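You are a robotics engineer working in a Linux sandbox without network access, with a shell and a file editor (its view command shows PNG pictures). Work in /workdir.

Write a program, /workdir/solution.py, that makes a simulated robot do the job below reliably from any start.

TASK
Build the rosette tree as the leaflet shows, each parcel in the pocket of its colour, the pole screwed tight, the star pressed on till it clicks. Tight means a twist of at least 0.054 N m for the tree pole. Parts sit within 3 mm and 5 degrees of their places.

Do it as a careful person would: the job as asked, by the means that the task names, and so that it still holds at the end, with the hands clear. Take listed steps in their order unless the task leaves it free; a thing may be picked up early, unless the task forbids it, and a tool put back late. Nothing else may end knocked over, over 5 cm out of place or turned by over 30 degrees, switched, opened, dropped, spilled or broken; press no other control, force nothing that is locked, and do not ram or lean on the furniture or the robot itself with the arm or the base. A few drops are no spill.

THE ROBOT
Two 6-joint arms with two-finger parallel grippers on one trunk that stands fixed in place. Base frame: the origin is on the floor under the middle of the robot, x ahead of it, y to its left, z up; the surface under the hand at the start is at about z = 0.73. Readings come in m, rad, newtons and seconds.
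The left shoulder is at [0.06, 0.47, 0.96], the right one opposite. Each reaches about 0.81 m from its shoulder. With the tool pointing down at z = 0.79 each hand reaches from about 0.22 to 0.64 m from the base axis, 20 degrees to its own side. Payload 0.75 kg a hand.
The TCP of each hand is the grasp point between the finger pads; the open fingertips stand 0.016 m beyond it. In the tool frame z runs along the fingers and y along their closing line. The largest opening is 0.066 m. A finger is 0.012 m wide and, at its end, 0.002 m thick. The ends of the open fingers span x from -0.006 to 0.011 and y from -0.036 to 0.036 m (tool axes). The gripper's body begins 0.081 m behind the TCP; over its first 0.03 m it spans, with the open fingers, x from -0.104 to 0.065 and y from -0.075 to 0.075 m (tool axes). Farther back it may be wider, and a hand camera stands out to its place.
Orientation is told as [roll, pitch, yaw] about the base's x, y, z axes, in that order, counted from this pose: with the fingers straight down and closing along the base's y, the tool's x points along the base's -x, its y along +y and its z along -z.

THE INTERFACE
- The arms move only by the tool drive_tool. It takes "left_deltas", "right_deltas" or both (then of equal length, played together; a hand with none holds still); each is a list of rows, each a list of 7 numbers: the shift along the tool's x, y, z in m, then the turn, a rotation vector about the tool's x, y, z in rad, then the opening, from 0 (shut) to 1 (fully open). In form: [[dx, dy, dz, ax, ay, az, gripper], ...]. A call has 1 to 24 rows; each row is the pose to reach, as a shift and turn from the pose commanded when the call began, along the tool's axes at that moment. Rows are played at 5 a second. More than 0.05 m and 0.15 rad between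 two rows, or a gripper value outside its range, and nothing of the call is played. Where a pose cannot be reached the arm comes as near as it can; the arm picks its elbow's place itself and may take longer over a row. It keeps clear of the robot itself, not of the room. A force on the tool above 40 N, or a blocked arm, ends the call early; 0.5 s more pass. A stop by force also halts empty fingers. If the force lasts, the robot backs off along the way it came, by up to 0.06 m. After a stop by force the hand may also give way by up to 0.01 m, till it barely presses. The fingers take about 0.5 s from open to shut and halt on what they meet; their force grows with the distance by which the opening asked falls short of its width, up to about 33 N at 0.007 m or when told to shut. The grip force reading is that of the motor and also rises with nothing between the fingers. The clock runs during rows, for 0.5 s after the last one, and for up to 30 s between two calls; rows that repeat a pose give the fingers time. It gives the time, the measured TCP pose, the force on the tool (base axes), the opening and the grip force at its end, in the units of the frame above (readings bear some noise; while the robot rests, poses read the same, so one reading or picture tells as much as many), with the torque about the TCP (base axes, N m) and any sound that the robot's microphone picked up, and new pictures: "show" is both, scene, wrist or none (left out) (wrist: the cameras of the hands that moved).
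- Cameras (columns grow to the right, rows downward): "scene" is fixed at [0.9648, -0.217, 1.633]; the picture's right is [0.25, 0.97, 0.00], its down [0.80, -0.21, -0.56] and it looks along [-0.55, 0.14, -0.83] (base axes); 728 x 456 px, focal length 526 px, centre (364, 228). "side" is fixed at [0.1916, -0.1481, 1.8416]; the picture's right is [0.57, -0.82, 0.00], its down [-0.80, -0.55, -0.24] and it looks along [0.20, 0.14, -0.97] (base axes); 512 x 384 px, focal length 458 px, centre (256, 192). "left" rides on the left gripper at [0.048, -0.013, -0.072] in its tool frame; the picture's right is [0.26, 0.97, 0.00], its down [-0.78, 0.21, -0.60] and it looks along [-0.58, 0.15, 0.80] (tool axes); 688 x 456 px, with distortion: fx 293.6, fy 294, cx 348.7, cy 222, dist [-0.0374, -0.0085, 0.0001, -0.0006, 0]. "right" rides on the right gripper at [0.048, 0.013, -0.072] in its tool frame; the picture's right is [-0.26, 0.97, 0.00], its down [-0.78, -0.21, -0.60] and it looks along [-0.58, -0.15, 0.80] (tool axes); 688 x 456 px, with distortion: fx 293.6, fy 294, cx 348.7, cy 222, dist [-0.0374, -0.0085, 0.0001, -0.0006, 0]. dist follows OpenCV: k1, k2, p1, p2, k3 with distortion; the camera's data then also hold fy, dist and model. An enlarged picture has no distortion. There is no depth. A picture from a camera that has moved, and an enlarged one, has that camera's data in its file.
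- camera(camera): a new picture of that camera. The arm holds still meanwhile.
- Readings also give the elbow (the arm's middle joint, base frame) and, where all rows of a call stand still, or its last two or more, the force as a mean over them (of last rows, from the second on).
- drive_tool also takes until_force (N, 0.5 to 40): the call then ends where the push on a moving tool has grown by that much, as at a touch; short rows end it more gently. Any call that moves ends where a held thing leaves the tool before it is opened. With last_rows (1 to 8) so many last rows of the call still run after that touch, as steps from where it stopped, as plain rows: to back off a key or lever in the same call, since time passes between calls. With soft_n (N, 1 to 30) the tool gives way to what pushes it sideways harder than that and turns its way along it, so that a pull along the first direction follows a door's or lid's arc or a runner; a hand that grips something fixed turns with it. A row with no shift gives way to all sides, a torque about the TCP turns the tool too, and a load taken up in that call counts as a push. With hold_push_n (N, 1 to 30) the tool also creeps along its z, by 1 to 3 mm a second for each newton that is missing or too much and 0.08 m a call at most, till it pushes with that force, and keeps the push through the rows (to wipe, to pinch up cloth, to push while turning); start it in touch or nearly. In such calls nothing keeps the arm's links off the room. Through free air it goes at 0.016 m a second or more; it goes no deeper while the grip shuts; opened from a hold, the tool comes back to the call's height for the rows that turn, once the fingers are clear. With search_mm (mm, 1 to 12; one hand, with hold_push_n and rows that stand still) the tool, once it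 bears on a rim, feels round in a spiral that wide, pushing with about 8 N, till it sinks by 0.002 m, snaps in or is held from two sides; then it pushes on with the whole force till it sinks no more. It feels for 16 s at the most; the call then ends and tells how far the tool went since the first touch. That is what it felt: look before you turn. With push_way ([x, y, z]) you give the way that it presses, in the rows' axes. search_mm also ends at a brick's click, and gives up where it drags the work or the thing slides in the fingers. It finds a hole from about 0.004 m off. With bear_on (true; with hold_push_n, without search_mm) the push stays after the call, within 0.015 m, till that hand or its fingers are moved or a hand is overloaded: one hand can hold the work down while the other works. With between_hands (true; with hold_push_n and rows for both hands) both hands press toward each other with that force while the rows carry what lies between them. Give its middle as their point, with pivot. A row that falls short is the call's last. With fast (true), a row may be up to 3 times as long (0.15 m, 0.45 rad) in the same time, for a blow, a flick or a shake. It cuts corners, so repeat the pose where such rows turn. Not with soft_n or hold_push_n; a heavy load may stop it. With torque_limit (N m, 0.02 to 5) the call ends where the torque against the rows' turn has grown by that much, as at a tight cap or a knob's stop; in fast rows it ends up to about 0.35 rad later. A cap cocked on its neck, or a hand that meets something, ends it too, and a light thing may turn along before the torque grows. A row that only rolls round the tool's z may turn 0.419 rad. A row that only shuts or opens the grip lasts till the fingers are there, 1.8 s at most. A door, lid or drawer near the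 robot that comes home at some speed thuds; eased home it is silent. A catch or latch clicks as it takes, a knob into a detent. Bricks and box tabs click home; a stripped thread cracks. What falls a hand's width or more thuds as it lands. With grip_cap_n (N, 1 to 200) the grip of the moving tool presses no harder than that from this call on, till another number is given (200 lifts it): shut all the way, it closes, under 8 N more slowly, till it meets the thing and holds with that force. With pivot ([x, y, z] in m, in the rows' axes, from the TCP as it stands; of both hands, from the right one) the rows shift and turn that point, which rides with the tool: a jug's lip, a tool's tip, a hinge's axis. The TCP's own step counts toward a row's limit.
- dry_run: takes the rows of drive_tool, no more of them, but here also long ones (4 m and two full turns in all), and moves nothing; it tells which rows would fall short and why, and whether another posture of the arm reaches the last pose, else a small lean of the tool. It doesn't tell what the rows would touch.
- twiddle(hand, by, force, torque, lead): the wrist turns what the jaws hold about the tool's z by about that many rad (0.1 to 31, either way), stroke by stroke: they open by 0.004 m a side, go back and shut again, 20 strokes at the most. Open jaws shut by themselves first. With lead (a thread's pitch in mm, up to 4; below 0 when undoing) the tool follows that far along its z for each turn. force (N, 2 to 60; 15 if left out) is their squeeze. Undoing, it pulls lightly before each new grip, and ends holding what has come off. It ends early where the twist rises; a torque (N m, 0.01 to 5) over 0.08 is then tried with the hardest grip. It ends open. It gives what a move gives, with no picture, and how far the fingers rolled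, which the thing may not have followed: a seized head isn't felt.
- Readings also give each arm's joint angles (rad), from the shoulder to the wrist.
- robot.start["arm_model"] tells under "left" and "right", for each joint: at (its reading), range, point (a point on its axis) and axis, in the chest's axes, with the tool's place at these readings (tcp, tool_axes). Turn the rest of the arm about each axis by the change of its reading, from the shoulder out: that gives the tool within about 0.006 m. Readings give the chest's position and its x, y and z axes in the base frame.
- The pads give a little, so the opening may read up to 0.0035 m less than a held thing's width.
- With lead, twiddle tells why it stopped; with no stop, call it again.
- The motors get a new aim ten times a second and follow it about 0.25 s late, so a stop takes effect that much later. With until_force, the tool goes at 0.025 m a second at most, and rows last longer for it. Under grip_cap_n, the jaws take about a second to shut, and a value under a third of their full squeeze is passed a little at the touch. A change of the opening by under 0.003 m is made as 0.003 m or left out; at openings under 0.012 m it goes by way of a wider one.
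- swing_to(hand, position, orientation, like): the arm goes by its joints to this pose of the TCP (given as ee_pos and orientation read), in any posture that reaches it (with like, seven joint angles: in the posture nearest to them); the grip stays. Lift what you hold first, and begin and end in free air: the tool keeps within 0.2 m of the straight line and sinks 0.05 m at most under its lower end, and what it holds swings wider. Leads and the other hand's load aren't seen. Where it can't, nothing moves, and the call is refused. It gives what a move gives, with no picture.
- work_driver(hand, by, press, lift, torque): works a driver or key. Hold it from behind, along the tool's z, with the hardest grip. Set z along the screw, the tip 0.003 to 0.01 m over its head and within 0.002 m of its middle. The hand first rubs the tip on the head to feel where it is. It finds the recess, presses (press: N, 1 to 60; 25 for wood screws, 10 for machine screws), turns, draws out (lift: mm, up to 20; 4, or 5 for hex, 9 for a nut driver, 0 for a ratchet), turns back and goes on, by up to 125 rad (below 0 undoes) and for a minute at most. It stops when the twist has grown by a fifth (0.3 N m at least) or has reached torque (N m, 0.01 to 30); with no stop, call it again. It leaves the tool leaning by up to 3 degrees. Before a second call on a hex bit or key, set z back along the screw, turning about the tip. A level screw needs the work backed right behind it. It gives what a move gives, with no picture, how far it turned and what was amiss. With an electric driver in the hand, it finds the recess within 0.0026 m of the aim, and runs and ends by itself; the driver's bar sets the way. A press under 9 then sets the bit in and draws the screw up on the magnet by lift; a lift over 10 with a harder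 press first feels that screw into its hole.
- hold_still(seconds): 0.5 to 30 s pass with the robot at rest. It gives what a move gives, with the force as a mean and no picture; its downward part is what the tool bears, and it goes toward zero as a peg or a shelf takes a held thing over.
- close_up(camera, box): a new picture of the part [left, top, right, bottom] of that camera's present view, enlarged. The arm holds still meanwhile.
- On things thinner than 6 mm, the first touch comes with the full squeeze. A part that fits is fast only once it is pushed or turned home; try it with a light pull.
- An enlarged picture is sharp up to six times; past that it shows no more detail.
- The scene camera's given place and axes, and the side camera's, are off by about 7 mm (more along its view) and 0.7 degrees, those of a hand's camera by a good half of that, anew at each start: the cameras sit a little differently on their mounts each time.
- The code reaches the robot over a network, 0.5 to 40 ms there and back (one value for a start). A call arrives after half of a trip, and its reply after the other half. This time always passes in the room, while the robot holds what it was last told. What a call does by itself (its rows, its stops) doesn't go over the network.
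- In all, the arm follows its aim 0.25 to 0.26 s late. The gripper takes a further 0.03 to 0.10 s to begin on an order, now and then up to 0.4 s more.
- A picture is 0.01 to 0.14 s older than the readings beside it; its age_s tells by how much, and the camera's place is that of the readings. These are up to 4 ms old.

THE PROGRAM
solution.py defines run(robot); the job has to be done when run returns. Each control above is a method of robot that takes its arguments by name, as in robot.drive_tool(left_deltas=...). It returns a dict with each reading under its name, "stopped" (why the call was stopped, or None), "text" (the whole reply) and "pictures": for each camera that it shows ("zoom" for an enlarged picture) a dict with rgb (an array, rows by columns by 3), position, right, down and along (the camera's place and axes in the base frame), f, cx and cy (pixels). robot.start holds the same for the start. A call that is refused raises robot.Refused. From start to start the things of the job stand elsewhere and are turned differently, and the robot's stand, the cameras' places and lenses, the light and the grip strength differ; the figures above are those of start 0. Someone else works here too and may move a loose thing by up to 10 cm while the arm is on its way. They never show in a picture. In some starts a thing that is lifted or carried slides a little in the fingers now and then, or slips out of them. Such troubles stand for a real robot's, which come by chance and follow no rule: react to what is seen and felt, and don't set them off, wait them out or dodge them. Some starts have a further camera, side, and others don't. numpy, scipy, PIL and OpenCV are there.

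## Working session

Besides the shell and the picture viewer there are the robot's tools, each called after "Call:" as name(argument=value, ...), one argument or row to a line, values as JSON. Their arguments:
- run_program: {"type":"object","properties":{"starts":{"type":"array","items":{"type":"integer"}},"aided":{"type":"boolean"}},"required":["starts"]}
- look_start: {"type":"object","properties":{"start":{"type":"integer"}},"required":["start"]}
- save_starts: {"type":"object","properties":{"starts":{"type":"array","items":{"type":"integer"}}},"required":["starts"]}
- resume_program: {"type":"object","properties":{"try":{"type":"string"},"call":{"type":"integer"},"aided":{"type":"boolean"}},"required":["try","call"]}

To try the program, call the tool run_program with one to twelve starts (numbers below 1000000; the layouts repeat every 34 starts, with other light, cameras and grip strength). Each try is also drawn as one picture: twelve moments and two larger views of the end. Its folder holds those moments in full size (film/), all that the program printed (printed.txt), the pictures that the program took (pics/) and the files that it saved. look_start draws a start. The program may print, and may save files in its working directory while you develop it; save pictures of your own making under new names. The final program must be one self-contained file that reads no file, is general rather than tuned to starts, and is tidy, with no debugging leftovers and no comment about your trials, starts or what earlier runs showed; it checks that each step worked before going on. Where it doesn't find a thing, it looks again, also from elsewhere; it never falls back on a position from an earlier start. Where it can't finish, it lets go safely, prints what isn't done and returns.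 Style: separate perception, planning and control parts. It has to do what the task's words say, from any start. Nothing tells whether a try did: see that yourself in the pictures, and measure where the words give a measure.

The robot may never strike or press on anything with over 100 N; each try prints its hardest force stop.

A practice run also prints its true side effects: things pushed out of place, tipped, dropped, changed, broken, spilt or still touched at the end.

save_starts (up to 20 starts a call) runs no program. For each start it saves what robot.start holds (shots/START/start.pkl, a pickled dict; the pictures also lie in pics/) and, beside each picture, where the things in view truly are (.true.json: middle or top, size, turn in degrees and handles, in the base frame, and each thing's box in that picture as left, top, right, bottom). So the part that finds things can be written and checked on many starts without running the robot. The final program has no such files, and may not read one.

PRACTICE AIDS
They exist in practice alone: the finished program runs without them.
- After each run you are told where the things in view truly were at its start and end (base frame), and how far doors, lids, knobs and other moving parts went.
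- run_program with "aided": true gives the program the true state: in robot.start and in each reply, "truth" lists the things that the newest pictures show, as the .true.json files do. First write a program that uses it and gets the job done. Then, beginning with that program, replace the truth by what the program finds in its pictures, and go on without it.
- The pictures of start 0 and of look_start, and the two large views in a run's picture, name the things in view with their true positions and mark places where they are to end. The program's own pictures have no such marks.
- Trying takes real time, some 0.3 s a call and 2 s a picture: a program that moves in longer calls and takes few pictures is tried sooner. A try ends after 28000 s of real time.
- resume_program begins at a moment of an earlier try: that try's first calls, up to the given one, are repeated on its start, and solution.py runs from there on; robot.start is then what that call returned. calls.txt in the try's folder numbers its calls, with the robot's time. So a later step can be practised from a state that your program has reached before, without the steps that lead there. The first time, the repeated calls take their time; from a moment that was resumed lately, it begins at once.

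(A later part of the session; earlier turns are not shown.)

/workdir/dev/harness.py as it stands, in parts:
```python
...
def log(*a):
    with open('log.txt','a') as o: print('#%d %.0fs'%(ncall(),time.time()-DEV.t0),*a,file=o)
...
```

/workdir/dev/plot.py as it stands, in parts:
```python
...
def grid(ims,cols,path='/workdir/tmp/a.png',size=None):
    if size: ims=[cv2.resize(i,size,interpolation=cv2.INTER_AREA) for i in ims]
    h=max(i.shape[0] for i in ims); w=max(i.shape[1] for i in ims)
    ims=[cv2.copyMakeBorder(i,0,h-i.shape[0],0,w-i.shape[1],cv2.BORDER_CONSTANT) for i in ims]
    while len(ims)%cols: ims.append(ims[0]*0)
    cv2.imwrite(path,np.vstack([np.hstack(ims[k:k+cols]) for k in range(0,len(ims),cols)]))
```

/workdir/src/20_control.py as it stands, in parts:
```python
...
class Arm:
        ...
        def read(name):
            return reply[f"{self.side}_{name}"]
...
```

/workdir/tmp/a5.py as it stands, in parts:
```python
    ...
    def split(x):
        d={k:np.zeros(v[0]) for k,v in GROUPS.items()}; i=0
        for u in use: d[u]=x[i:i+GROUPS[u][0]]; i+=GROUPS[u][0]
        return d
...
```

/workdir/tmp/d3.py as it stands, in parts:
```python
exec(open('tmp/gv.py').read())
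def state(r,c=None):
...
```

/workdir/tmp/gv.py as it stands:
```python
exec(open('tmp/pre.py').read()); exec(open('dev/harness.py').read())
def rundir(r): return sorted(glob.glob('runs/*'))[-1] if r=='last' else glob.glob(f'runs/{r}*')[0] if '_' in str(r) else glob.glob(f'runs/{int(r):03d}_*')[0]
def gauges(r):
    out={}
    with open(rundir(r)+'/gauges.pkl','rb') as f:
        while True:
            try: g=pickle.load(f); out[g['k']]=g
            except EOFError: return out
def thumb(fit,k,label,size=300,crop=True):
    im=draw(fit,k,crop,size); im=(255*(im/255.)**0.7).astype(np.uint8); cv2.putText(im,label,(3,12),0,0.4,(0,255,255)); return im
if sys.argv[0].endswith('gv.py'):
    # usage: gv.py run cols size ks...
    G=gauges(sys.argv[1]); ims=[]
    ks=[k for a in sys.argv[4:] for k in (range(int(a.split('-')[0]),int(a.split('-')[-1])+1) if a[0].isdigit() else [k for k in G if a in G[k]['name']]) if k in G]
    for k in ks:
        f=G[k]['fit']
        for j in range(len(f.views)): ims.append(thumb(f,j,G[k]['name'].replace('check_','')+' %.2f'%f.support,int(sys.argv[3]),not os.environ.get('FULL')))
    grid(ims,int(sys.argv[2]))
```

```bash
cd /workdir && cat > tmp/lg.sh <<'E'
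#!/bin/bash
# usage: lg.sh run_startS from to [n=include nudges]
awk -v a=$2 -v b=$3 '{n=substr($1,2)+0} /^#/ && n>=a && n<=b' /workdir/runs/$1/log.txt | { [ -n "$4" ] && cat || grep -v nudge; } | sed -E 's/^(#[0-9]+) [0-9]+s +/\1 /; s/check_//; s/ +/ /g' | cut -c1-120
E
chmod +x tmp/lg.sh; tmp/lg.sh 041_start4 1040 1268; echo; tmp/lg.sh 041_start3 630 670;  tmp/lg.sh 041_start3 1290 1475; echo; tmp/lg.sh 041_start11 228 260
```

```text
#1043 g107 lying BEAD n1 sup 0.80 d [-0.0 0.8 1.1] [0.0 0.0 -1.0]
#1048 g108 lying BEAD n2 sup 0.88 d [-0.0 0.1 0.0] [0.0 0.0 -3.2]
#1054 grip 0.0213 5.1
#1057 g109 held BEAD n1 sup 0.97 d [-0.0 -0.4 -0.4] [0.2 0.3 0.0]
#1068 g110 pole_top POLE_TOP n2 sup 0.65 d [-0.1 0.3 -0.0] [0.0 0.0 -0.0]
#1071 g111 held BEAD n1 sup 0.94 d [-0.8 0.5 0.1] [-0.2 0.2 -0.0]
#1084 g112 held BEAD n1 sup 0.29 d [-0.1 0.1 -0.7] [-3.3 1.9 -0.2]
#1084 TROUBLE the red bead does not sit well in the hand
#1166 SURVEY missing: []
#1166 ERRAND red bead right lean 0.78 cost 0.3 at [350.7 47.6 741.4] 
#1172 g113 lying BEAD n1 sup 0.86 d [-0.6 1.1 1.7] [0.0 0.0 -1.0]
#1177 g114 lying BEAD n2 sup 0.85 d [-0.6 0.3 0.5] [0.1 0.2 -4.1]
#1183 grip 0.0213 6.8
#1186 g115 held BEAD n1 sup 0.96 d [0.0 0.0 -0.5] [0.1 0.3 0.0]
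#1194 g116 pole_top POLE_TOP n2 sup 0.67 d [-0.0 -0.5 0.3] [0.0 0.1 0.0]
#1197 g117 held BEAD n1 sup 0.98 d [-0.4 0.2 -0.2] [0.0 0.1 0.1]
#1208 g118 held BEAD n1 sup 0.94 d [0.1 0.0 0.5] [-0.1 -0.1 0.1]
#1214 g119 lying BEAD n1 sup 0.59 d [-1.3 0.9 0.1] [0.2 0.8 -1.3]
#1214 ERRAND large green rosette right lean 0.92 cost 0.1 at [440.1 -317.5 739.2] 
#1219 g120 lying ROSETTE n1 sup 0.70 d [-0.6 0.6 1.7] [0.0 -0.0 0.1]
#1224 g121 lying ROSETTE n2 sup 0.72 d [-0.1 -0.0 0.1] [0.1 -0.1 4.2]
#1230 grip 0.0205 0.9
#1233 g122 held ROSETTE n1 sup 0.77 d [-0.1 0.2 0.4] [-0.4 0.7 -0.0]
#1244 g123 pole_top POLE_TOP n2 sup 0.82 d [0.6 0.5 -0.1] [0.0 0.1 -0.0]
#1249 g124 held ROSETTE n1 sup 0.54 d [0.0 -0.3 1.2] [-0.7 1.8 0.0]
#1262 g125 held ROSETTE n1 sup 0.69 d [-0.0 -0.1 -1.7] [0.3 1.5 -0.0]
#1268 g126 lying ROSETTE n1 sup 0.13 d [-4.4 0.3 -0.2] [0.3 -1.2 0.6]
#1268 TROUBLE the large green rosette is not where it was seen
#1268 Traceback (most recent call last):
#1268 END

#640 g86 held ROSETTE n1 sup 0.89 d [-0.0 -0.1 2.0] [1.6 6.3 -0.1]
#652 g87 held ROSETTE n1 sup 0.10 d [-0.0 -0.1 -3.1] [-1.3 -5.0 0.1]
#652 TROUBLE the giant green rosette does not sit well in the hand
#658 g88 held ROSETTE n1 sup 0.14 d [-0.3 -0.6 -3.8] [-0.8 -0.5 0.1]
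#658 TROUBLE the giant green rosette does not sit well in the hand
#667 g89 lying ROSETTE n1 sup 0.68 d [1.9 -0.8 -0.0] [-0.0 0.1 -0.8]
#667 ERRAND giant green rosette left lean 0.92 cost 0.2 at [592.7 347.6 742.6] 
#1299 g169 held ROSETTE n1 sup 0.43 d [-1.8 -1.4 -0.2] [4.7 2.0 -0.0]
#1305 g170 lying ROSETTE n1 sup 0.74 d [0.7 1.1 -0.5] [0.9 0.4 0.8]
#1305 ERRAND red bead left lean 0.92 cost 0.3 at [290.7 215.5 738.6] 
#1309 g171 lying BEAD n1 sup 0.48 d [0.2 -4.5 -2.2] [0.7 2.2 -1.7]
#1309 TROUBLE the red bead is not where it was seen
#1407 SURVEY missing: []
#1407 ERRAND red bead left lean 0.78 cost 0.3 at [289.6 214.9 737.1] 
#1412 g172 lying BEAD n1 sup 0.90 d [1.5 -4.3 1.0] [0.4 1.8 -2.5]
#1417 g173 lying BEAD n2 sup 0.84 d [0.5 -0.0 1.0] [-0.2 -0.5 -0.1]
#1423 grip 0.02 9.1
#1426 g174 held BEAD n1 sup 0.91 d [-0.4 -2.0 0.2] [0.0 3.1 0.1]
#1434 g175 pole_top POLE_TOP n2 sup 0.60 d [-0.7 1.4 -0.1] [0.0 0.0 -0.0]
#1438 g176 held BEAD n1 sup 0.89 d [-0.2 -0.2 0.4] [0.0 -0.1 0.0]
#1451 g177 held BEAD n1 sup 0.57 d [0.5 0.6 2.4] [1.6 0.8 0.0]
#1460 g178 held BEAD n1 sup 0.42 d [-0.2 -0.3 -0.6] [3.1 2.4 -0.1]
#1460 TROUBLE the red bead does not sit well in the hand
#1466 g179 held BEAD n1 sup 0.49 d [0.0 -0.2 -1.5] [-0.4 -7.4 -0.4]
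#1475 g180 lying BEAD n1 sup 0.46 d [-0.9 1.5 -2.4] [-0.0 -0.0 -0.2]
#1475 TROUBLE the red bead is not where it was seen
#1475 Traceback (most recent call last):
#1475 END

#230 g25 lying PARCEL n1 sup 0.64 d [-0.0 0.2 -4.9] [-0.1 0.0 -0.0]
#230 g26 lying PARCEL n1 sup 0.48 d [-0.3 0.4 -0.1] [2.9 3.1 -0.2]
#230 g27 lying PARCEL n1 sup 0.48 d [-4.5 -3.1 -2.1] [5.2 7.9 -12.1]
#230 g28 lying PARCEL n1 sup 0.12 d [3.3 9.4 -0.8] [-0.3 -0.9 0.6]
#230 g29 lying PARCEL n1 sup 0.31 d [-2.7 -1.1 -1.5] [2.6 -8.1 -8.1]
#230 g30 lying PARCEL n1 sup 0.58 d [1.1 -1.2 -6.4] [-1.1 0.2 -0.0]
#230 g31 lying PARCEL n1 sup 0.30 d [3.1 4.7 0.7] [0.5 1.5 9.5]
#230 g32 lying PARCEL n1 sup 0.12 d [1.3 3.6 -0.4] [-0.6 -0.4 1.8]
#230 g33 lying PARCEL n1 sup 0.49 d [3.3 4.4 -0.8] [-1.7 -2.1 11.7]
#235 g34 lying PARCEL n2 sup 0.56 d [-0.2 0.1 -0.1] [-0.1 0.0 0.1]
#235 g35 lying PARCEL n2 sup 0.50 d [-2.3 2.5 7.0] [-4.8 -2.8 -0.3]
#235 g36 lying PARCEL n2 sup 0.56 d [-6.0 -1.5 4.7] [-3.8 -1.2 -12.4]
#235 g37 lying PARCEL n2 sup 0.13 d [-3.3 -0.7 1.0] [-0.5 -0.2 -3.6]
#235 g38 lying PARCEL n2 sup 0.31 d [-4.4 -2.6 1.7] [-4.1 -3.8 -10.6]
#235 g39 lying PARCEL n2 sup 0.35 d [-0.3 0.4 0.4] [-1.7 2.5 0.4]
#235 g40 lying PARCEL n2 sup 0.36 d [3.5 4.4 -0.6] [-0.9 2.6 12.6]
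#235 g41 lying PARCEL n2 sup 0.15 d [1.7 3.1 0.7] [1.3 0.1 3.2]
#235 g42 lying PARCEL n2 sup 0.68 d [2.9 4.8 4.6] [-5.4 -4.8 12.0]
#241 grip 0.0252 7.6
#244 g43 held PARCEL n1 sup 0.52 d [-0.5 -3.6 1.0] [3.1 4.3 -1.5]
#244 TROUBLE the blue parcel does not sit well in the hand
#247 g44 held PARCEL n1 sup 0.51 d [-0.5 -3.5 1.1] [3.1 4.3 -1.5]
#247 TROUBLE the blue parcel does not sit well in the hand
#256 g45 lying PARCEL n1 sup 0.60 d [-1.8 0.2 0.4] [0.1 0.0 -1.7]
#256 g46 lying PARCEL n1 sup 0.45 d [2.3 -4.9 4.2] [-3.0 -2.4 -1.2]
#256 g47 lying PARCEL n1 sup 0.21 d [-2.0 -6.1 0.0] [-0.5 1.2 -7.6]
#256 g48 lying PARCEL n1 sup 0.12 d [0.3 -7.8 -1.6] [0.8 -1.6 -4.0]
#256 g49 lying PARCEL n1 sup 0.35 d [-6.3 -0.2 -0.6] [5.1 -2.7 -12.1]
#256 g50 lying PARCEL n1 sup 0.60 d [-3.9 3.0 -4.0] [2.8 2.4 -1.0]
#256 g51 lying PARCEL n1 sup 0.56 d [1.2 5.5 -0.8] [1.9 2.1 11.0]
#256 g52 lying PARCEL n1 sup 0.14 d [6.6 -3.3 -0.2] [0.2 -0.2 3.4]
#256 g53 lying PARCEL n1 sup 0.43 d [5.4 -0.7 2.7] [-2.1 -4.3 9.5]
#256 TROUBLE the blue parcel is not where it was seen
```

```bash
cd /workdir && cat > tmp/gm.py <<'E'
exec(open('tmp/gv.py').read())
# usage: gm.py cols size run:k,k,k ...
ims=[]
for a in sys.argv[3:]:
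    r,ks=a.split(':'); G=gauges(r)
    for k in ks.split(','):
        full=k.endswith('f'); k=int(k.rstrip('f')); f=G[k]['fit']
        for j in range(len(f.views)): ims.append(thumb(f,j,r[-2:]+' '+G[k]['name'].replace('check_','')+' %.2f'%f.support,int(sys.argv[2]),not full))
grid(ims,int(sys.argv[1]))
E
python3 tmp/gm.py 5 260 041_start4:111,112,112f 041_start3:86,87,87f,171,172,176,177,178,179,180 041_start11:25,42,43,45; tmp/lg.sh 041_start4 1071 1084 n;  tmp/lg.sh 041_start3 1438 1460 n
```

```text
#1071 g111 held BEAD n1 sup 0.94 d [-0.8 0.5 0.1] [-0.2 0.2 -0.0]
#1073 nudge [-0.7 0.3 -2.2] F [1.9 2. 5.9]
#1074 nudge [0.0 -0.3 0.1] F [11.2 5.4 -2. ]
#1075 nudge [-1.6 -0.2 -0.5] F [1.1 1.4 6.8]
#1076 nudge [1.3 -0.3 -0.4] F [-11.9 -4.7 -2.8]
#1077 nudge [0.0 1.0 1.7] F [15.5 6.1 -0.2]
#1078 nudge [-0.2 1.3 0.6] F [1.7 1.5 4.8]
#1079 nudge [-0.2 -0.1 -0.5] F [ 2.9 2.7 -0.4]
#1080 nudge [0.6 0.3 -0.9] F [1.6 1.1 4.7]
#1081 nudge [1.3 0.3 2.0] F [14. 6.5 0.7]
#1082 nudge [0.5 0.2 -0.3] F [ 1. -0.1 4.4]
#1084 g112 held BEAD n1 sup 0.29 d [-0.1 0.1 -0.7] [-3.3 1.9 -0.2]
#1084 TROUBLE the red bead does not sit well in the hand
#1438 g176 held BEAD n1 sup 0.89 d [-0.2 -0.2 0.4] [0.0 -0.1 0.0]
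#1440 nudge [-0.5 -0.6 0.8] F [-0.7 1.2 4.2]
#1441 nudge [-0.1 0.2 -1.2] F [ 1.1 -0.8 -1.6]
#1442 nudge [0.6 0.8 2.7] F [ 16.1 -17. 1.3]
#1443 nudge [-0.3 0.9 1.2] F [-14.8 16.9 -4.6]
#1444 nudge [1.3 -0.9 2.0] F [-1.5 2.4 3.4]
#1445 nudge [-0.0 -0.6 0.9] F [ 13. -13.9 -0.1]
#1446 nudge [0.2 -0.3 1.2] F [ 11.7 -12. -1.1]
#1447 nudge [0.9 -0.4 0.5] F [ 3.6 -4.3 6.6]
#1448 nudge [0.1 -0.6 1.5] F [ 17.4 -19.2 1.2]
#1449 nudge [0.7 -1.0 2.7] F [ 6.7 -6.8 9.4]
#1451 g177 held BEAD n1 sup 0.57 d [0.5 0.6 2.4] [1.6 0.8 0.0]
#1453 nudge [0.3 1.1 -2.7] F [-5. 6.6 1.4]
#1454 nudge [0.2 -0.1 0.2] F [ 15.6 -16.6 1.3]
#1455 nudge [0.1 -0.2 -0.6] F [ 12.7 -13.3 4.6]
#1456 nudge [1.3 0.1 0.6] F [ 4.3 -4.8 7.2]
#1457 nudge [1.3 -0.1 2.6] F [ 2.7 -1.9 6. ]
#1458 nudge [1.3 -0.0 4.9] F [ 5.6 -4.7 8.4]
#1460 g178 held BEAD n1 sup 0.42 d [-0.2 -0.3 -0.6] [3.1 2.4 -0.1]
#1460 TROUBLE the red bead does not sit well in the hand
```

View /workdir/tmp/a.png

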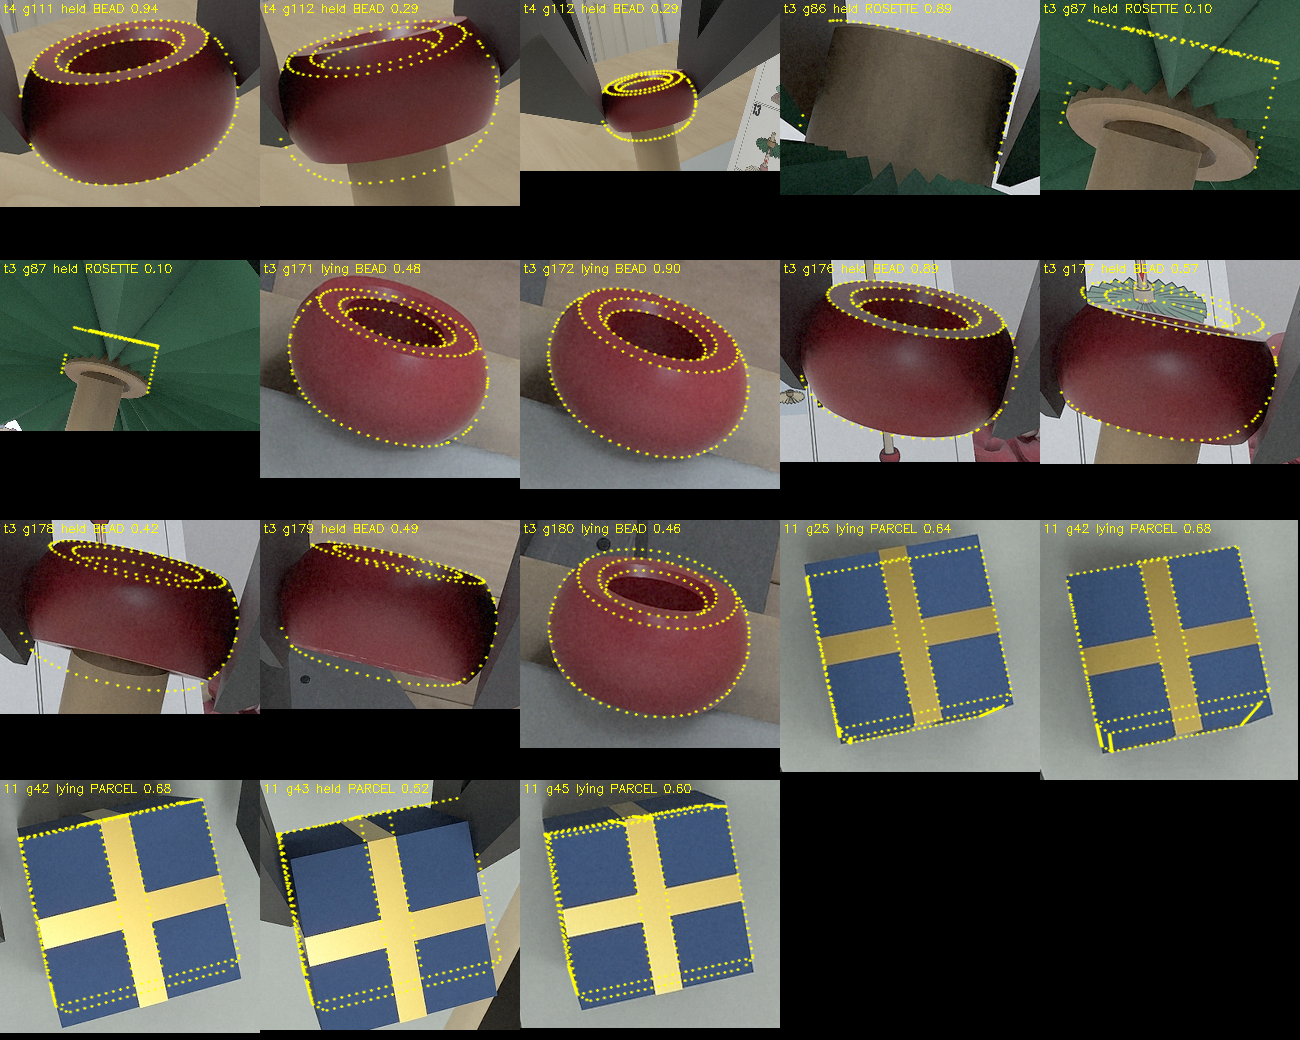

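```bash
cd /workdir && wc -l src/*.py && cat src/00_header.py src/10_geometry.py src/15_shapes.py src/20_control.py
```

```text
    18 src/00_header.py
   146 src/10_geometry.py
   162 src/15_shapes.py
   232 src/20_control.py
   141 src/30_views.py
   120 src/35_fit.py
   104 src/40_map.py
   219 src/42_parts.py
   160 src/45_finder.py
    47 src/47_gauge.py
   117 src/50_plan.py
    65 src/52_sights.py
   155 src/55_choose.py
   162 src/60_crew.py
   340 src/65_build.py
  2188 total
"""Builds the rosette tree: parcels, pole, trunk, rosettes with beads between them, and the star."""

import collections
import contextlib
import functools
import itertools
import math

import cv2
import numpy as np
from scipy.sparse.csgraph import dijkstra
from scipy.spatial.transform import Rotation

FULL_OPENING, HARDEST_GRIP = 0.066, 200
TABLE, MAT = 0.730, 0.739


SAFE_TWIST = 1.5 * 0.054
# =============================================================================================
# Geometry and kinematics
# =============================================================================================

UP = np.array([0.0, 0.0, 1.0])
TOOL_DOWN = np.diag([-1.0, 1.0, -1.0])


def unit(v):
    return v / np.linalg.norm(v, axis=-1, keepdims=True)


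def wrap(angle, period=2 * np.pi):
    return (angle + period / 2) % period - period / 2


def rot_z(a):
    c, s = math.cos(a), math.sin(a)
    return np.array([[c, -s, 0.0], [s, c, 0.0], [0.0, 0.0, 1.0]])


def rot_y(a):
    c, s = math.cos(a), math.sin(a)
    return np.array([[c, 0.0, s], [0.0, 1.0, 0.0], [-s, 0.0, c]])


def rot_exp(vector):
    return cv2.Rodrigues(np.asarray(vector, float))[0]


def rot_log(matrix):
    return Rotation.from_matrix(matrix).as_rotvec()


def rot_between(a, b):
    """The smallest rotation that takes the unit vector a to b."""
    axis = np.cross(a, b)
    sine = np.linalg.norm(axis)
    return np.eye(3) if sine < 1e-9 else rot_exp(axis / sine * math.atan2(sine, a @ b))


def angle_between(a, b):
    return math.atan2(np.linalg.norm(np.cross(a, b)), a @ b)


def level(heading):
    return np.array([math.cos(heading), math.sin(heading), 0.0])


def tool_axes(heading, lean):
    """Tool axes with a level closing line, the fingers leaning from straight down to `heading`."""
    return rot_z(heading) @ rot_y(-lean) @ TOOL_DOWN


class Pose:
    """A rigid transform with the rotation R and the position p."""

    def __init__(self, R=None, p=(0.0, 0.0, 0.0)):
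        self.R = np.eye(3) if R is None else R
        self.p = np.array(p, float)

    def __matmul__(self, other):
        return Pose(self.R @ other.R, self.R @ other.p + self.p)

    def inverse(self):
        return Pose(self.R.T, -self.R.T @ self.p)

    def apply(self, points):
        return np.asarray(points) @ self.R.T + self.p

    def shifted(self, shift):
        return Pose(self.R, self.p + shift)

    def turned(self, rotation, centre):
        return Pose(rotation @ self.R, rotation @ (self.p - centre) + centre)

    def gap(self, other):
        """Distance and angle to another pose."""
        cosine = (np.sum(self.R * other.R) - 1) / 2
        return np.linalg.norm(self.p - other.p), math.acos(min(1.0, max(-1.0, cosine)))

    def towards(self, other, part):
        turn = rot_exp(part * rot_log(self.R.T @ other.R))
        return Pose(self.R @ turn, self.p + part * (other.p - self.p))


class Linkage:
    """One arm's kinematics. Joints: waist, shoulder, elbow, forearm roll, wrist pitch, roll."""

    JOINTS = [0, 1, 3, 4, 5, 6]

    def __init__(self, model, chest):
        points = np.array(model["point"])[self.JOINTS]
        axes = np.array(model["axis"])[self.JOINTS]
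        forearm, hand = points[4] - points[2], np.array(model["tcp"]) - points[4]
        self.signs = np.sign([axes[0, 2], 1, 1, axes[3] @ forearm, 1, axes[5] @ hand])
        at = self.from_readings(model["at"])
        self.shoulder = points[1] + np.round(chest, 2)
        self.upper = (rot_z(at[0]) @ rot_y(at[1])).T @ (points[2] - points[1]) * [1, 0, 1]
        self.forearm, self.hand = np.linalg.norm(forearm), np.linalg.norm(hand)
        self.limits = np.sort(np.array(model["range"])[self.JOINTS] * self.signs[:, None])

    def from_readings(self, angles):
        return np.array(angles)[self.JOINTS] * self.signs

    def to_readings(self, q):
        return np.insert(q * self.signs, 2, 0.0).tolist()

    def within_limits(self, q):
        return bool(((q > self.limits[:, 0] + 0.1) & (q < self.limits[:, 1] - 0.1)).all())

    def chain(self, q):
        """Elbow, wrist, tool pose and the joints' axes."""
        waist = rot_z(q[0])
        fore = waist @ rot_y(q[1] + q[2])
        rolled = fore @ rot_z(q[3])
        R = rolled @ rot_y(q[4]) @ rot_z(q[5])
        elbow = self.shoulder + waist @ rot_y(q[1]) @ self.upper
        wrist = elbow + self.forearm * fore[:, 2]
        axes = np.array([UP, waist[:, 1], waist[:, 1], fore[:, 2], rolled[:, 1], R[:, 2]])
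        return elbow, wrist, Pose(R, wrist + self.hand * R[:, 2]), axes

    def forward(self, q):
        return self.chain(q)[2]

    def jacobian(self, q):
        elbow, wrist, tool, axes = self.chain(q)
        origins = np.array([self.shoulder, self.shoulder, elbow, wrist, wrist, wrist])
        return np.vstack([np.cross(axes, tool.p - origins).T, axes.T])

    def inverse(self, pose, near=None):
        """Joint angles for a pose, with the wrist posture nearest to `near`; None if too far."""
        x, y, z = pose.p - self.hand * pose.R[:, 2] - self.shoulder
        upper, crook = math.hypot(self.upper[0], self.upper[2]), math.atan2(*self.upper[::2])
        cosine = (x * x + y * y + z * z - upper ** 2 - self.forearm ** 2) / (2 * upper * self.forearm)
        if abs(cosine) >= 1:
            return None
        bend = math.acos(cosine)
        rise = math.atan2(self.forearm * math.sin(bend), upper + self.forearm * cosine)
        arm = [math.atan2(y, x), math.atan2(math.hypot(x, y), z) - rise - crook, bend + crook]
        rest = (rot_z(arm[0]) @ rot_y(arm[1] + arm[2])).T @ pose.R
        roll, pitch = math.atan2(rest[1, 2], rest[0, 2]), math.acos(min(1.0, max(-1.0, rest[2, 2])))
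        if abs(wrap(roll - (0.0 if near is None else near[3]))) > np.pi / 2:
            roll, pitch = wrap(roll + np.pi), -pitch
        last = (rot_z(roll) @ rot_y(pitch)).T @ rest
        return np.array(arm + [roll, pitch, math.atan2(last[1, 0], last[0, 0])])
# =============================================================================================
# The shapes of the parts and of the hand
# =============================================================================================

class Solid:
    """A surface of quadrilaterals that knows which of its edges a camera sees.

    Each loft is a stack of closed rings, listed so that the outside is on the right when one
    walks along the rings' own way (counter-clockwise) with the next ring overhead. It comes with
    one material per band; bands whose material is None only hide other things.
    """

    def __init__(self, *lofts):
        quads, materials, edges, sides = [], [], [], []
        for rings, bands in lofts:
            count, first = rings.shape[1], len(quads)
            for k, j in itertools.product(range(len(bands)), range(count)):
                here, after = first + k * count + j, (j + 1) % count
                quads.append([rings[k, j], rings[k, after], rings[k + 1, after], rings[k + 1, j]])
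                materials.append(bands[k])
                edges.append([rings[k, after], rings[k + 1, after]])
                sides.append([here, here - j + after])
                if k:
                    edges.append([rings[k, j], rings[k, after]])
                    sides.append([here, here - count])
        self.quads, self.materials = np.array(quads), np.array(materials, object)
        normals = np.cross(self.quads[:, 2] - self.quads[:, 0], self.quads[:, 3] - self.quads[:, 1])
        self.areas, self.normals = np.linalg.norm(normals, axis=1) / 2, unit(normals)
        drawn = np.array([m is not None for m in materials])[np.array(sides)].all(1)
        self.edges, self.sides = np.array(edges)[drawn], np.array(sides)[drawn]
        self.sharp = (self.normals[self.sides[:, 0]] * self.normals[self.sides[:, 1]]).sum(1) < 0.8

    def cloud(self, spacing):
        """Points all over the surface, about `spacing` apart."""
        points = []
        for a, b, c, d in self.quads:
            u, v = (np.linspace(0, 1, int(np.linalg.norm(spans, axis=1).max() / spacing) + 2)[:, None]
                    for spans in ([b - a, c - d], [d - a, c - b]))
            points.append(((a + u * (b - a)) * (1 - v[:, None]) + (d + u * (c - d)) * v[:, None]).reshape(-1, 3))
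        points = np.concatenate(points)
        return points[np.unique(np.round(points / spacing / 0.7), axis=0, return_index=True)[1]]

    def facing(self, eye):
        return ((eye - self.quads[:, 0]) * self.normals).sum(1) > 0

    def hides(self, points, eye):
        """Which points lie behind this solid, seen from `eye`."""
        front = self.facing(eye)
        quads, normals, rays = self.quads[front] - eye, self.normals[front], points - eye
        walls = np.cross(np.roll(quads, -1, axis=1), quads)
        within = (rays @ walls.reshape(-1, 3).T).reshape(len(points), len(quads), 4).min(2) >= -1e-14
        return (within & (rays @ normals.T < (quads[:, 0] * normals).sum(1) - 1.5e-4)).any(1)

    def outline(self, eye, spacing):
        """Points and directions along the creases and contours that are seen from `eye`."""
        front = self.facing(eye)[self.sides].sum(1)
        edges = self.edges[(front == 1) | (self.sharp & (front == 2))]
        spans = edges[:, 1] - edges[:, 0]
        ends = np.cumsum(np.linalg.norm(spans, axis=1))
        places = np.arange(spacing / 2, ends[-1], spacing)
        which = np.searchsorted(ends, places)
        along = unit(spans[which])
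        points = edges[which, 1] - along * (ends[which] - places)[:, None]
        seen = ~self.hides(points, eye)
        return points[seen], along[seen]


def ring(xy, z):
    return np.c_[xy, np.full(len(xy), z)]


def lathe(profile, bands, count=24):
    """A loft round the z axis through (radius, height) points in millimetres, from the foot up."""
    angles = np.arange(count) * 2 * np.pi / count
    circle = np.c_[np.cos(angles), np.sin(angles)] * 2 / (1 + math.cos(np.pi / count))
    return np.array([ring(r * circle, z) for r, z in profile]) / 1000, bands


def prism(polygon, profile, bands, centre=(0, 0)):
    """A loft of a polygon through (scale, height) points, in millimetres."""
    return np.array([ring(scale * np.array(polygon) + centre, z) for scale, z in profile]) / 1000, bands


SQUARE = [(0.5, -0.5), (0.5, 0.5), (-0.5, 0.5), (-0.5, -0.5)]
CROSS = [rot_z(k * np.pi / 2)[:2, :2] @ corner for k in range(4) for corner in [(13.1, -2.05), (13.1, 2.05), (2.05, 2.05)]]
BORE = [(6.5, 0), (5.55, -0.95)]
POCKETS = [(colour, np.array([0.036 * x, 0.036 * y, -0.008]))
           for colour, x, y in [("blue", 1, 1), ("blue", -1, -1), ("red", 1, -1), ("red", -1, 1)]]
BASE_HEIGHT, POCKET_DEPTH, POLE_LENGTH, STUD_LENGTH = 0.022, 0.008, 0.230, 0.0065

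# Each part's frame lies in the middle of its top; the star's at the mouth of its socket.
BEAD = Solid(lathe([(5.55, -9.05), (6.5, -10), (8.8, -10), (10.1, -8.5), (10.8, -6.7), (11, -5), (10.8, -3.3),
                    (10.1, -1.5), (8.8, 0)] + BORE + [(5.55, -9.05)], ["bore"] + ["red"] * 8 + ["bore"] * 2))
TRUNK = Solid(lathe([(0, -50), (13, -50), (13, -0.2), (12.8, 0)] + BORE + [(5.55, -49)], ["brown"] * 4 + ["bore"] * 2))
CUP = Solid(lathe([(0, -32), (14, -32), (14, 0), (6.3, 0), (6.3, -20)], ["wood"] * 3 + ["bore"]))
POLE = Solid(lathe([(0, -236.5), (3, -236.5), (3, -230), (5, -230), (5, -1.8), (3.2, 0), (0, 0)],
                   ["steel"] * 2 + ["wood"] * 4))
POLE_TOP = Solid(lathe([(5, -14), (5, -1.8), (3.2, 0), (0, 0)], ["wood"] * 3))
POLE_FOOT = Solid(lathe([(0, -6.5), (3, -6.5), (3, 0), (5, 0), (5, 60)], ["steel"] * 2 + ["wood"] * 2))
POLE_HEEL = Solid(lathe([(0, 0), (5, 0), (5, 5)], ["wood"] * 2))
PARCEL = Solid(prism(SQUARE, [(0, -24), (23, -24), (26, -22.45), (26, 0), (0, 0)], ["paper"] * 4),
               prism(CROSS, [(1, -21.5), (1, 0.2), (0, 0.2)], ["ribbon"] * 2))
POST = Solid(lathe([(0, -9), (4, -9), (4, 0), (0, 0)], ["wood"] * 3))
LEAFLET = Solid(prism([(0, -215), (4, -215), (4, 215), (0, 215)], [(1, 0), (1, 330), (0.9, 331)], ["paper"] * 2))


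def base_solid(size=120, pocket=27, hole=3.5):
    lofts = [prism(SQUARE, [(size, -8), (size, 0), (size - 1, 0)], ["brown"] * 2),
             lathe([(8, 0), (hole, 0), (hole, -8)], ["brown", "bore"])]
    for colour, floor in POCKETS:
        rings, bands = prism(SQUARE, [(size / 2, 0), (pocket, 0), (pocket, -8), (0, -8)],
                             ["brown", "brown", colour], 1000 * floor[:2])
        rings[0, :, :2] += np.sign(floor[:2]) * size / 4000 - floor[:2]
        lofts.append((rings, bands))
    return Solid(*lofts)


BASE = base_solid()


def rosette_solid(radius, foot, squash=1.0):
    """Only the hub is measured; a grip squashes it along y."""
    rings, bands = lathe([(0, -15), (radius, -foot), (radius, 9 - foot), (11, -11), (11, 0)] + BORE + [(5.55, -14)],
                         [None, None, None, "wood", "wood", "bore", "bore"])
    rings[3:, :, 1] *= squash
    return Solid((rings, bands))


def star_solid():
    angles = np.pi / 2 + np.arange(10) * np.pi / 5
    points = np.c_[np.cos(angles), np.sin(angles)] * np.tile([25, 12.3], 5)[:, None]
    rings, bands = prism(points, [(0, -4), (1, -4), (1, 4), (0, 4)], ["glitter"] * 3, (0, 27))
    socket = lathe([(5.3, 10), (5.3, 1), (6.3, 0), (9.7, 0), (9.7, 16), (0, 16)], ["bore"] * 2 + ["gold"] * 3)
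    return Solid((rings[..., [2, 0, 1]], bands), socket)


STAR = star_solid()


@functools.lru_cache(64)
def fingers(width):
    """Both fingers at an opening, in the tool's frame."""
    sections = [(-72, -20, 20, 7.5, 29), (-52, -29, 28, 6.8, 28), (-34, -22.5, 17, 5.0, 25), (16.3, -1.6, 8.3, 0, 1.6)]
    rings = np.array([ring([(x1, y0), (x1, y1), (x0, y1), (x0, y0)], z) for z, x0, x1, y0, y1 in sections])
    rings = np.r_[rings, rings[-1:] * 0 + rings[-1].mean(0)] / 1000 + [0, width / 2, 0]
    return Solid(*[(side + [0, 0.001, 0], [None] * 4) for side in (rings, rings[:, ::-1] * [1, -1, 1])])


def slab(outline, y0, y1):
    """A part of the hand: an outline in the tool's x and z, drawn out along y."""
    rings, bands = prism(outline, [(0, y0), (1, y0), (1, y1), (0, y1)], [None] * 3, np.zeros(2))
    rings[[0, -1], :, :2] = rings[1, :, :2].mean(0)
    return rings[..., [0, 2, 1]], bands


def hand_body(side):
    """The fingers' rail, the motor and wrist, the hand's camera, and the bracket opposite."""
    camera = 13 if side == "right" else -13
    return Solid(slab([(-35, -72), (30, -72), (30, -102), (-35, -102)], -75, 75),
                 slab([(-35, -102), (35, -102), (35, -225), (-35, -225)], -40, 40),
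                 slab([(43, -71), (65, -71), (65, -93), (30, -105), (30, -90)], camera - 14, camera + 14),
                 slab([(-35, -95), (-95, -88), (-104, -93), (-113, -115), (-80, -135), (-35, -125)], -35, 35))
# =============================================================================================
# Control
# =============================================================================================

class Trouble(Exception):
    """A step did not go as planned."""


class Missing(Trouble):
    """A part is not where it was believed to be."""


class Resisted(Trouble):
    """A turn has met the torque at which it was to end."""


class Arm:
    """Moves one arm to true poses, making up for its encoder offsets, sag and friction.

    `motor` holds the joint angles as the motors read them, `q` the true ones. `part` is what the
    hand holds and `hold` that part's pose in the tool's frame.
    """

    ROW_SHIFT, ROW_TURN, ROW_JOINT = 0.04, 0.13, 0.2
    AT_REST = np.array([3, 3, 3, 8, 8, 8]) * 1e-4
    STIFFNESS = np.array([58, 300, 380, 60, 60, 20])

    def __init__(self, robot, side):
        self.robot, self.side = robot, side
        self.links = Linkage(robot.start["arm_model"][side], robot.start["chest position"])
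        self.offsets, self.lens_error = np.zeros(6), Pose()
        self.learned_lag = {1: np.zeros(6), -1: np.zeros(6)}
        self.opening, self.sounds = FULL_OPENING, []
        self.part = self.hold = None
        self.note(robot.start)
        self.aim, self.aim_joints = self.links.forward(self.motor), self.motor.copy()
        self.lens = View(robot.start["pictures"][side], side)
        self.mount = self.aim.inverse() @ self.lens.read
        self.body = hand_body(side).cloud(0.012)

    # ----- readings

    def note(self, reply):
        """Takes over the readings of a reply; the fine TCP reading refines the coarse joints."""
        def read(name):
            return reply[f"{self.side}_{name}"]
        coarse = self.links.from_readings(read("joint angles"))
        model = self.links.forward(coarse)
        axes = Rotation.from_euler("xyz", read("orientation")).as_matrix() @ TOOL_DOWN
        miss = np.r_[read("ee_pos") - model.p, rot_log(axes @ model.R.T)]
        weights = 1 / np.array([1e-4] * 3 + [1.2e-3] * 3)
        J = self.links.jacobian(coarse) * weights[:, None]
        self.motor = coarse + np.linalg.solve(J.T @ J + np.eye(6) / 7e-4 ** 2, J.T @ (miss * weights))
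        self.width, self.force = read("grip_width"), np.array(read("force"))
        self.sounds += [line for line in reply["text"].splitlines() if line.startswith("heard")]
        self.reply, self.rested = reply, False

    @property
    def q(self):
        return self.motor + self.offsets

    @property
    def pose(self):
        return self.links.forward(self.q)

    def lag(self, q, way):
        """How far each joint stands from its command while it turns in the direction `way`."""
        _, _, tool, axes = self.links.chain(q)
        upper, fore = math.sin(q[1] + 0.2), math.sin(q[1] + q[2])
        _, hand, _, roll, pitch, _ = axes @ np.cross(UP, tool.R[:, 2])
        rising = np.array([-3.2, -3.3 + 8 * upper + 1.1 * fore + 3.5 * hand, -4.5 + 4.2 * fore + 1.7 * hand,
                           -3.5 + 4.9 * roll - 1.1 * abs(roll), -4.5 + 4.9 * pitch - 1.1 * abs(pitch), -4.5])
        falling = np.array([2.4, 5.6 + 28.8 * upper + 21.5 * fore + 4.9 * hand, 14 * fore - 1.9 * hand,
                            4.5 + 4.9 * roll + 1.1 * abs(roll), 2.8 + 4.9 * pitch + 1.1 * abs(pitch), 3.0])
        return ((rising / 1000 + self.learned_lag[1]) * (1 + way)
                + (falling / 1000 + self.learned_lag[-1]) * (1 - way)) / 2

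    # ----- moves

    def play(self, commands, **options):
        """Plays motor commands, one a row, in as few calls as the row limits allow."""
        rows, last = [], self.aim
        for command in commands:
            pose = self.links.forward(command)
            shift, turn = last.gap(pose)
            parts = int(max(shift / 0.049, turn / 0.147)) + 1
            rows += [last.towards(pose, k / parts) for k in range(1, parts)] + [pose]
            last = pose
        for first in range(0, len(rows), 24):
            batch, back = rows[first:first + 24], self.aim.inverse()
            deltas = [[*step.p, *rot_log(step.R), self.opening / FULL_OPENING] for step in (back @ row for row in batch)]
            self.note(self.robot.drive_tool(**{f"{self.side}_deltas": np.array(deltas).tolist()}, **options))
            self.aim = batch[-1]
            if self.interrupted():
                gaps = [np.abs(command - self.aim_joints).max() for command in commands]
                return self.play(commands[np.argmin(gaps):], **options)
        self.aim_joints = np.array(commands[-1])

    def aim_at(self, q):
        """Goes by the joints to true angles, after which the command is known exactly; False if refused."""
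        command = q - self.offsets - self.lag(q, np.clip((q - self.q) / 0.01, -1, 1))
        pose = self.links.forward(command)
        angles = Rotation.from_matrix(pose.R @ TOOL_DOWN).as_euler("xyz")
        try:
            self.note(self.robot.swing_to(hand=self.side, position=pose.p.tolist(), orientation=angles.tolist(),
                                          like=self.links.to_readings(command)))
        except self.robot.Refused:
            return False
        self.aim, self.aim_joints = pose, command
        return True

    def interrupted(self):
        """Whether the last move ended early on a false alarm; a real cause is raised."""
        stop = self.reply["stopped"] or "out of reach" * ("out of reach" in self.reply["text"])
        if stop and (not self.aim_at(self.q) or self.reply["stopped"]):
            self.aim, self.aim_joints = self.links.forward(self.motor), self.motor
        if self.part and self.width < 0.004:
            part, self.part = self.part, None
            raise Missing(f"the {part.name} is not in the hand")
        if stop and "left the tool" not in stop:
            raise (Resisted if "torque grew" in stop else Trouble)(f"the {self.side} arm did not get there: {stop}")
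        return bool(stop)

    def swing(self, q):
        """Goes by the joints to true angles, in shorter legs where the long one is refused."""
        if not self.aim_at(q):
            if np.abs(q - self.q).max() < 0.1:
                raise Trouble(f"the {self.side} arm cannot swing there")
            self.swing((self.q + q) / 2)
            self.swing(q)
        elif self.interrupted():
            self.swing(q)

    def follow(self, path, pace=1.0, rest=1, **options):
        """Goes through true joint waypoints, leading each joint by its friction."""
        points = [self.q]
        for target in path:
            start = points[-1]
            probes = [self.links.forward(start + (target - start) * k / 4) for k in range(5)]
            shift, turn = 4 * np.max([a.gap(b) for a, b in zip(probes, probes[1:])], axis=0)
            size = max(shift / self.ROW_SHIFT, turn / self.ROW_TURN, np.abs(target - start).max() / self.ROW_JOINT)
            count = int(size / pace) + 1
            points += [start + (target - start) * k / count for k in range(1, count + 1)]
        commands = [q - self.offsets - self.lag(q, np.clip((q - before) / self.AT_REST / 2, -1, 1))
                    for before, q in zip(points, points[1:])]
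        self.play(commands + commands[-1:] * rest, **options)

    def through(self, poses, **options):
        path = [self.q]
        for pose in poses:
            path.append(self.links.inverse(pose, path[-1]))
            if path[-1] is None:
                raise Trouble(f"a pose is out of the {self.side} arm's reach")
        self.follow(path[1:], **options)

    def line(self, goal, **options):
        """Goes straight to a pose."""
        start = self.pose
        shift, turn = start.gap(goal)
        count = int(max(shift / 0.02, turn / 0.1)) + 1
        self.through([start.towards(goal, k / count) for k in range(1, count + 1)], **options)

    def nudge(self, goal, point=np.zeros(3), free=True):
        """One short step to a pose near by; gives by how much a point of the tool's frame misses.

        In free air it also learns the joints' lag.
        """
        now, scale = self.pose, np.array([1, 1, 1, 0.06, 0.06, 0.06])
        miss = np.r_[goal.apply(point) - now.apply(point), rot_log(goal.R @ now.R.T)]
        J = self.links.jacobian(self.q)
        J[:3] += np.cross(J[3:].T, now.R @ point).T
        J *= scale[:, None]
        step = np.linalg.solve(J.T @ J + 0.012 ** 2 * np.eye(6), J.T @ (miss * scale))
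        way = np.sign(step) * (np.abs(step) > self.AT_REST)
        target = self.motor + step * np.abs(way)
        self.play([target - self.lag(self.q, way)] * 2)
        for sense, learned in self.learned_lag.items():
            learned[:3] += (0.5 * free * np.clip(self.motor - target, -0.008, 0.008) * (way == sense))[:3]
        return self.pose.apply(point) - goal.apply(point)

    def home_in(self, goal, point=np.zeros(3), lead=0.003 * UP, tolerance=0.0006):
        """Comes to a pose in shrinking steps from one side, until it is there within the tolerance."""
        for share in (1, 0.4, 0, 0, 0, 0, 0):
            miss = self.nudge(goal.shifted(share * lead), point)
            if not share and np.linalg.norm(miss * [1, 1, 0.6]) < tolerance:
                break

    def press(self, rest, force):
        """Bears down with a force from the motor angles at which it rests on something."""
        J = self.links.jacobian(self.q)
        way = -np.sign(J[2]) * (np.abs(J[2]) > 0.02)
        self.play([rest - self.lag(self.q, way) - force * J[2] / self.STIFFNESS] * 2)

    def relax(self):
        """Takes the strain out of the joints, so that they do not creep."""
        self.play([self.motor - self.lag(self.q, 0)])
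        self.rested = True

    def grip(self, opening, rows=3, **options):
        """Sets the fingers' opening, in metres, and waits for them."""
        self.opening = opening
        self.play([self.aim_joints] * rows, **options)

    # ----- the hand's camera

    def true_camera(self, view):
        """Where the camera truly was when it took a picture."""
        mount = self.links.forward(view.motor).inverse() @ view.read
        return self.links.forward(view.motor + self.offsets) @ self.lens_error @ mount

    def camera_at(self, tool):
        """The hand's camera as it stands, or would stand, with the tool at a pose."""
        self.lens.pose = tool @ self.lens_error @ self.mount
        return self.lens

    def look(self, point=None, radius=None):
        """Takes a picture at rest, enlarged to a radius round a point if those are given."""
        if not self.rested:
            self.relax()
        if point is None:
            reply = self.robot.camera(camera=self.side)
        else:
            lens = self.camera_at(self.pose)
            size = np.array(lens.size)
            zoom = np.clip(size[1] / 2 / lens.K[0, 0] * np.linalg.norm(point - lens.pose.p) / radius, 1, 6)
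            corner = np.clip(lens.project(point) - size / zoom / 2, 0, size - size / zoom)
            reply = self.robot.close_up(camera=self.side, box=np.r_[corner, corner + size / zoom].astype(int).tolist())
        view = View(reply["pictures"][self.side if point is None else "zoom"], self.side)
        view.motor, view.tool, view.width = self.motor, self.pose, self.width
        view.pose = self.true_camera(view)
        view.screens = [(fingers(self.width), view.tool)]
        return view
```

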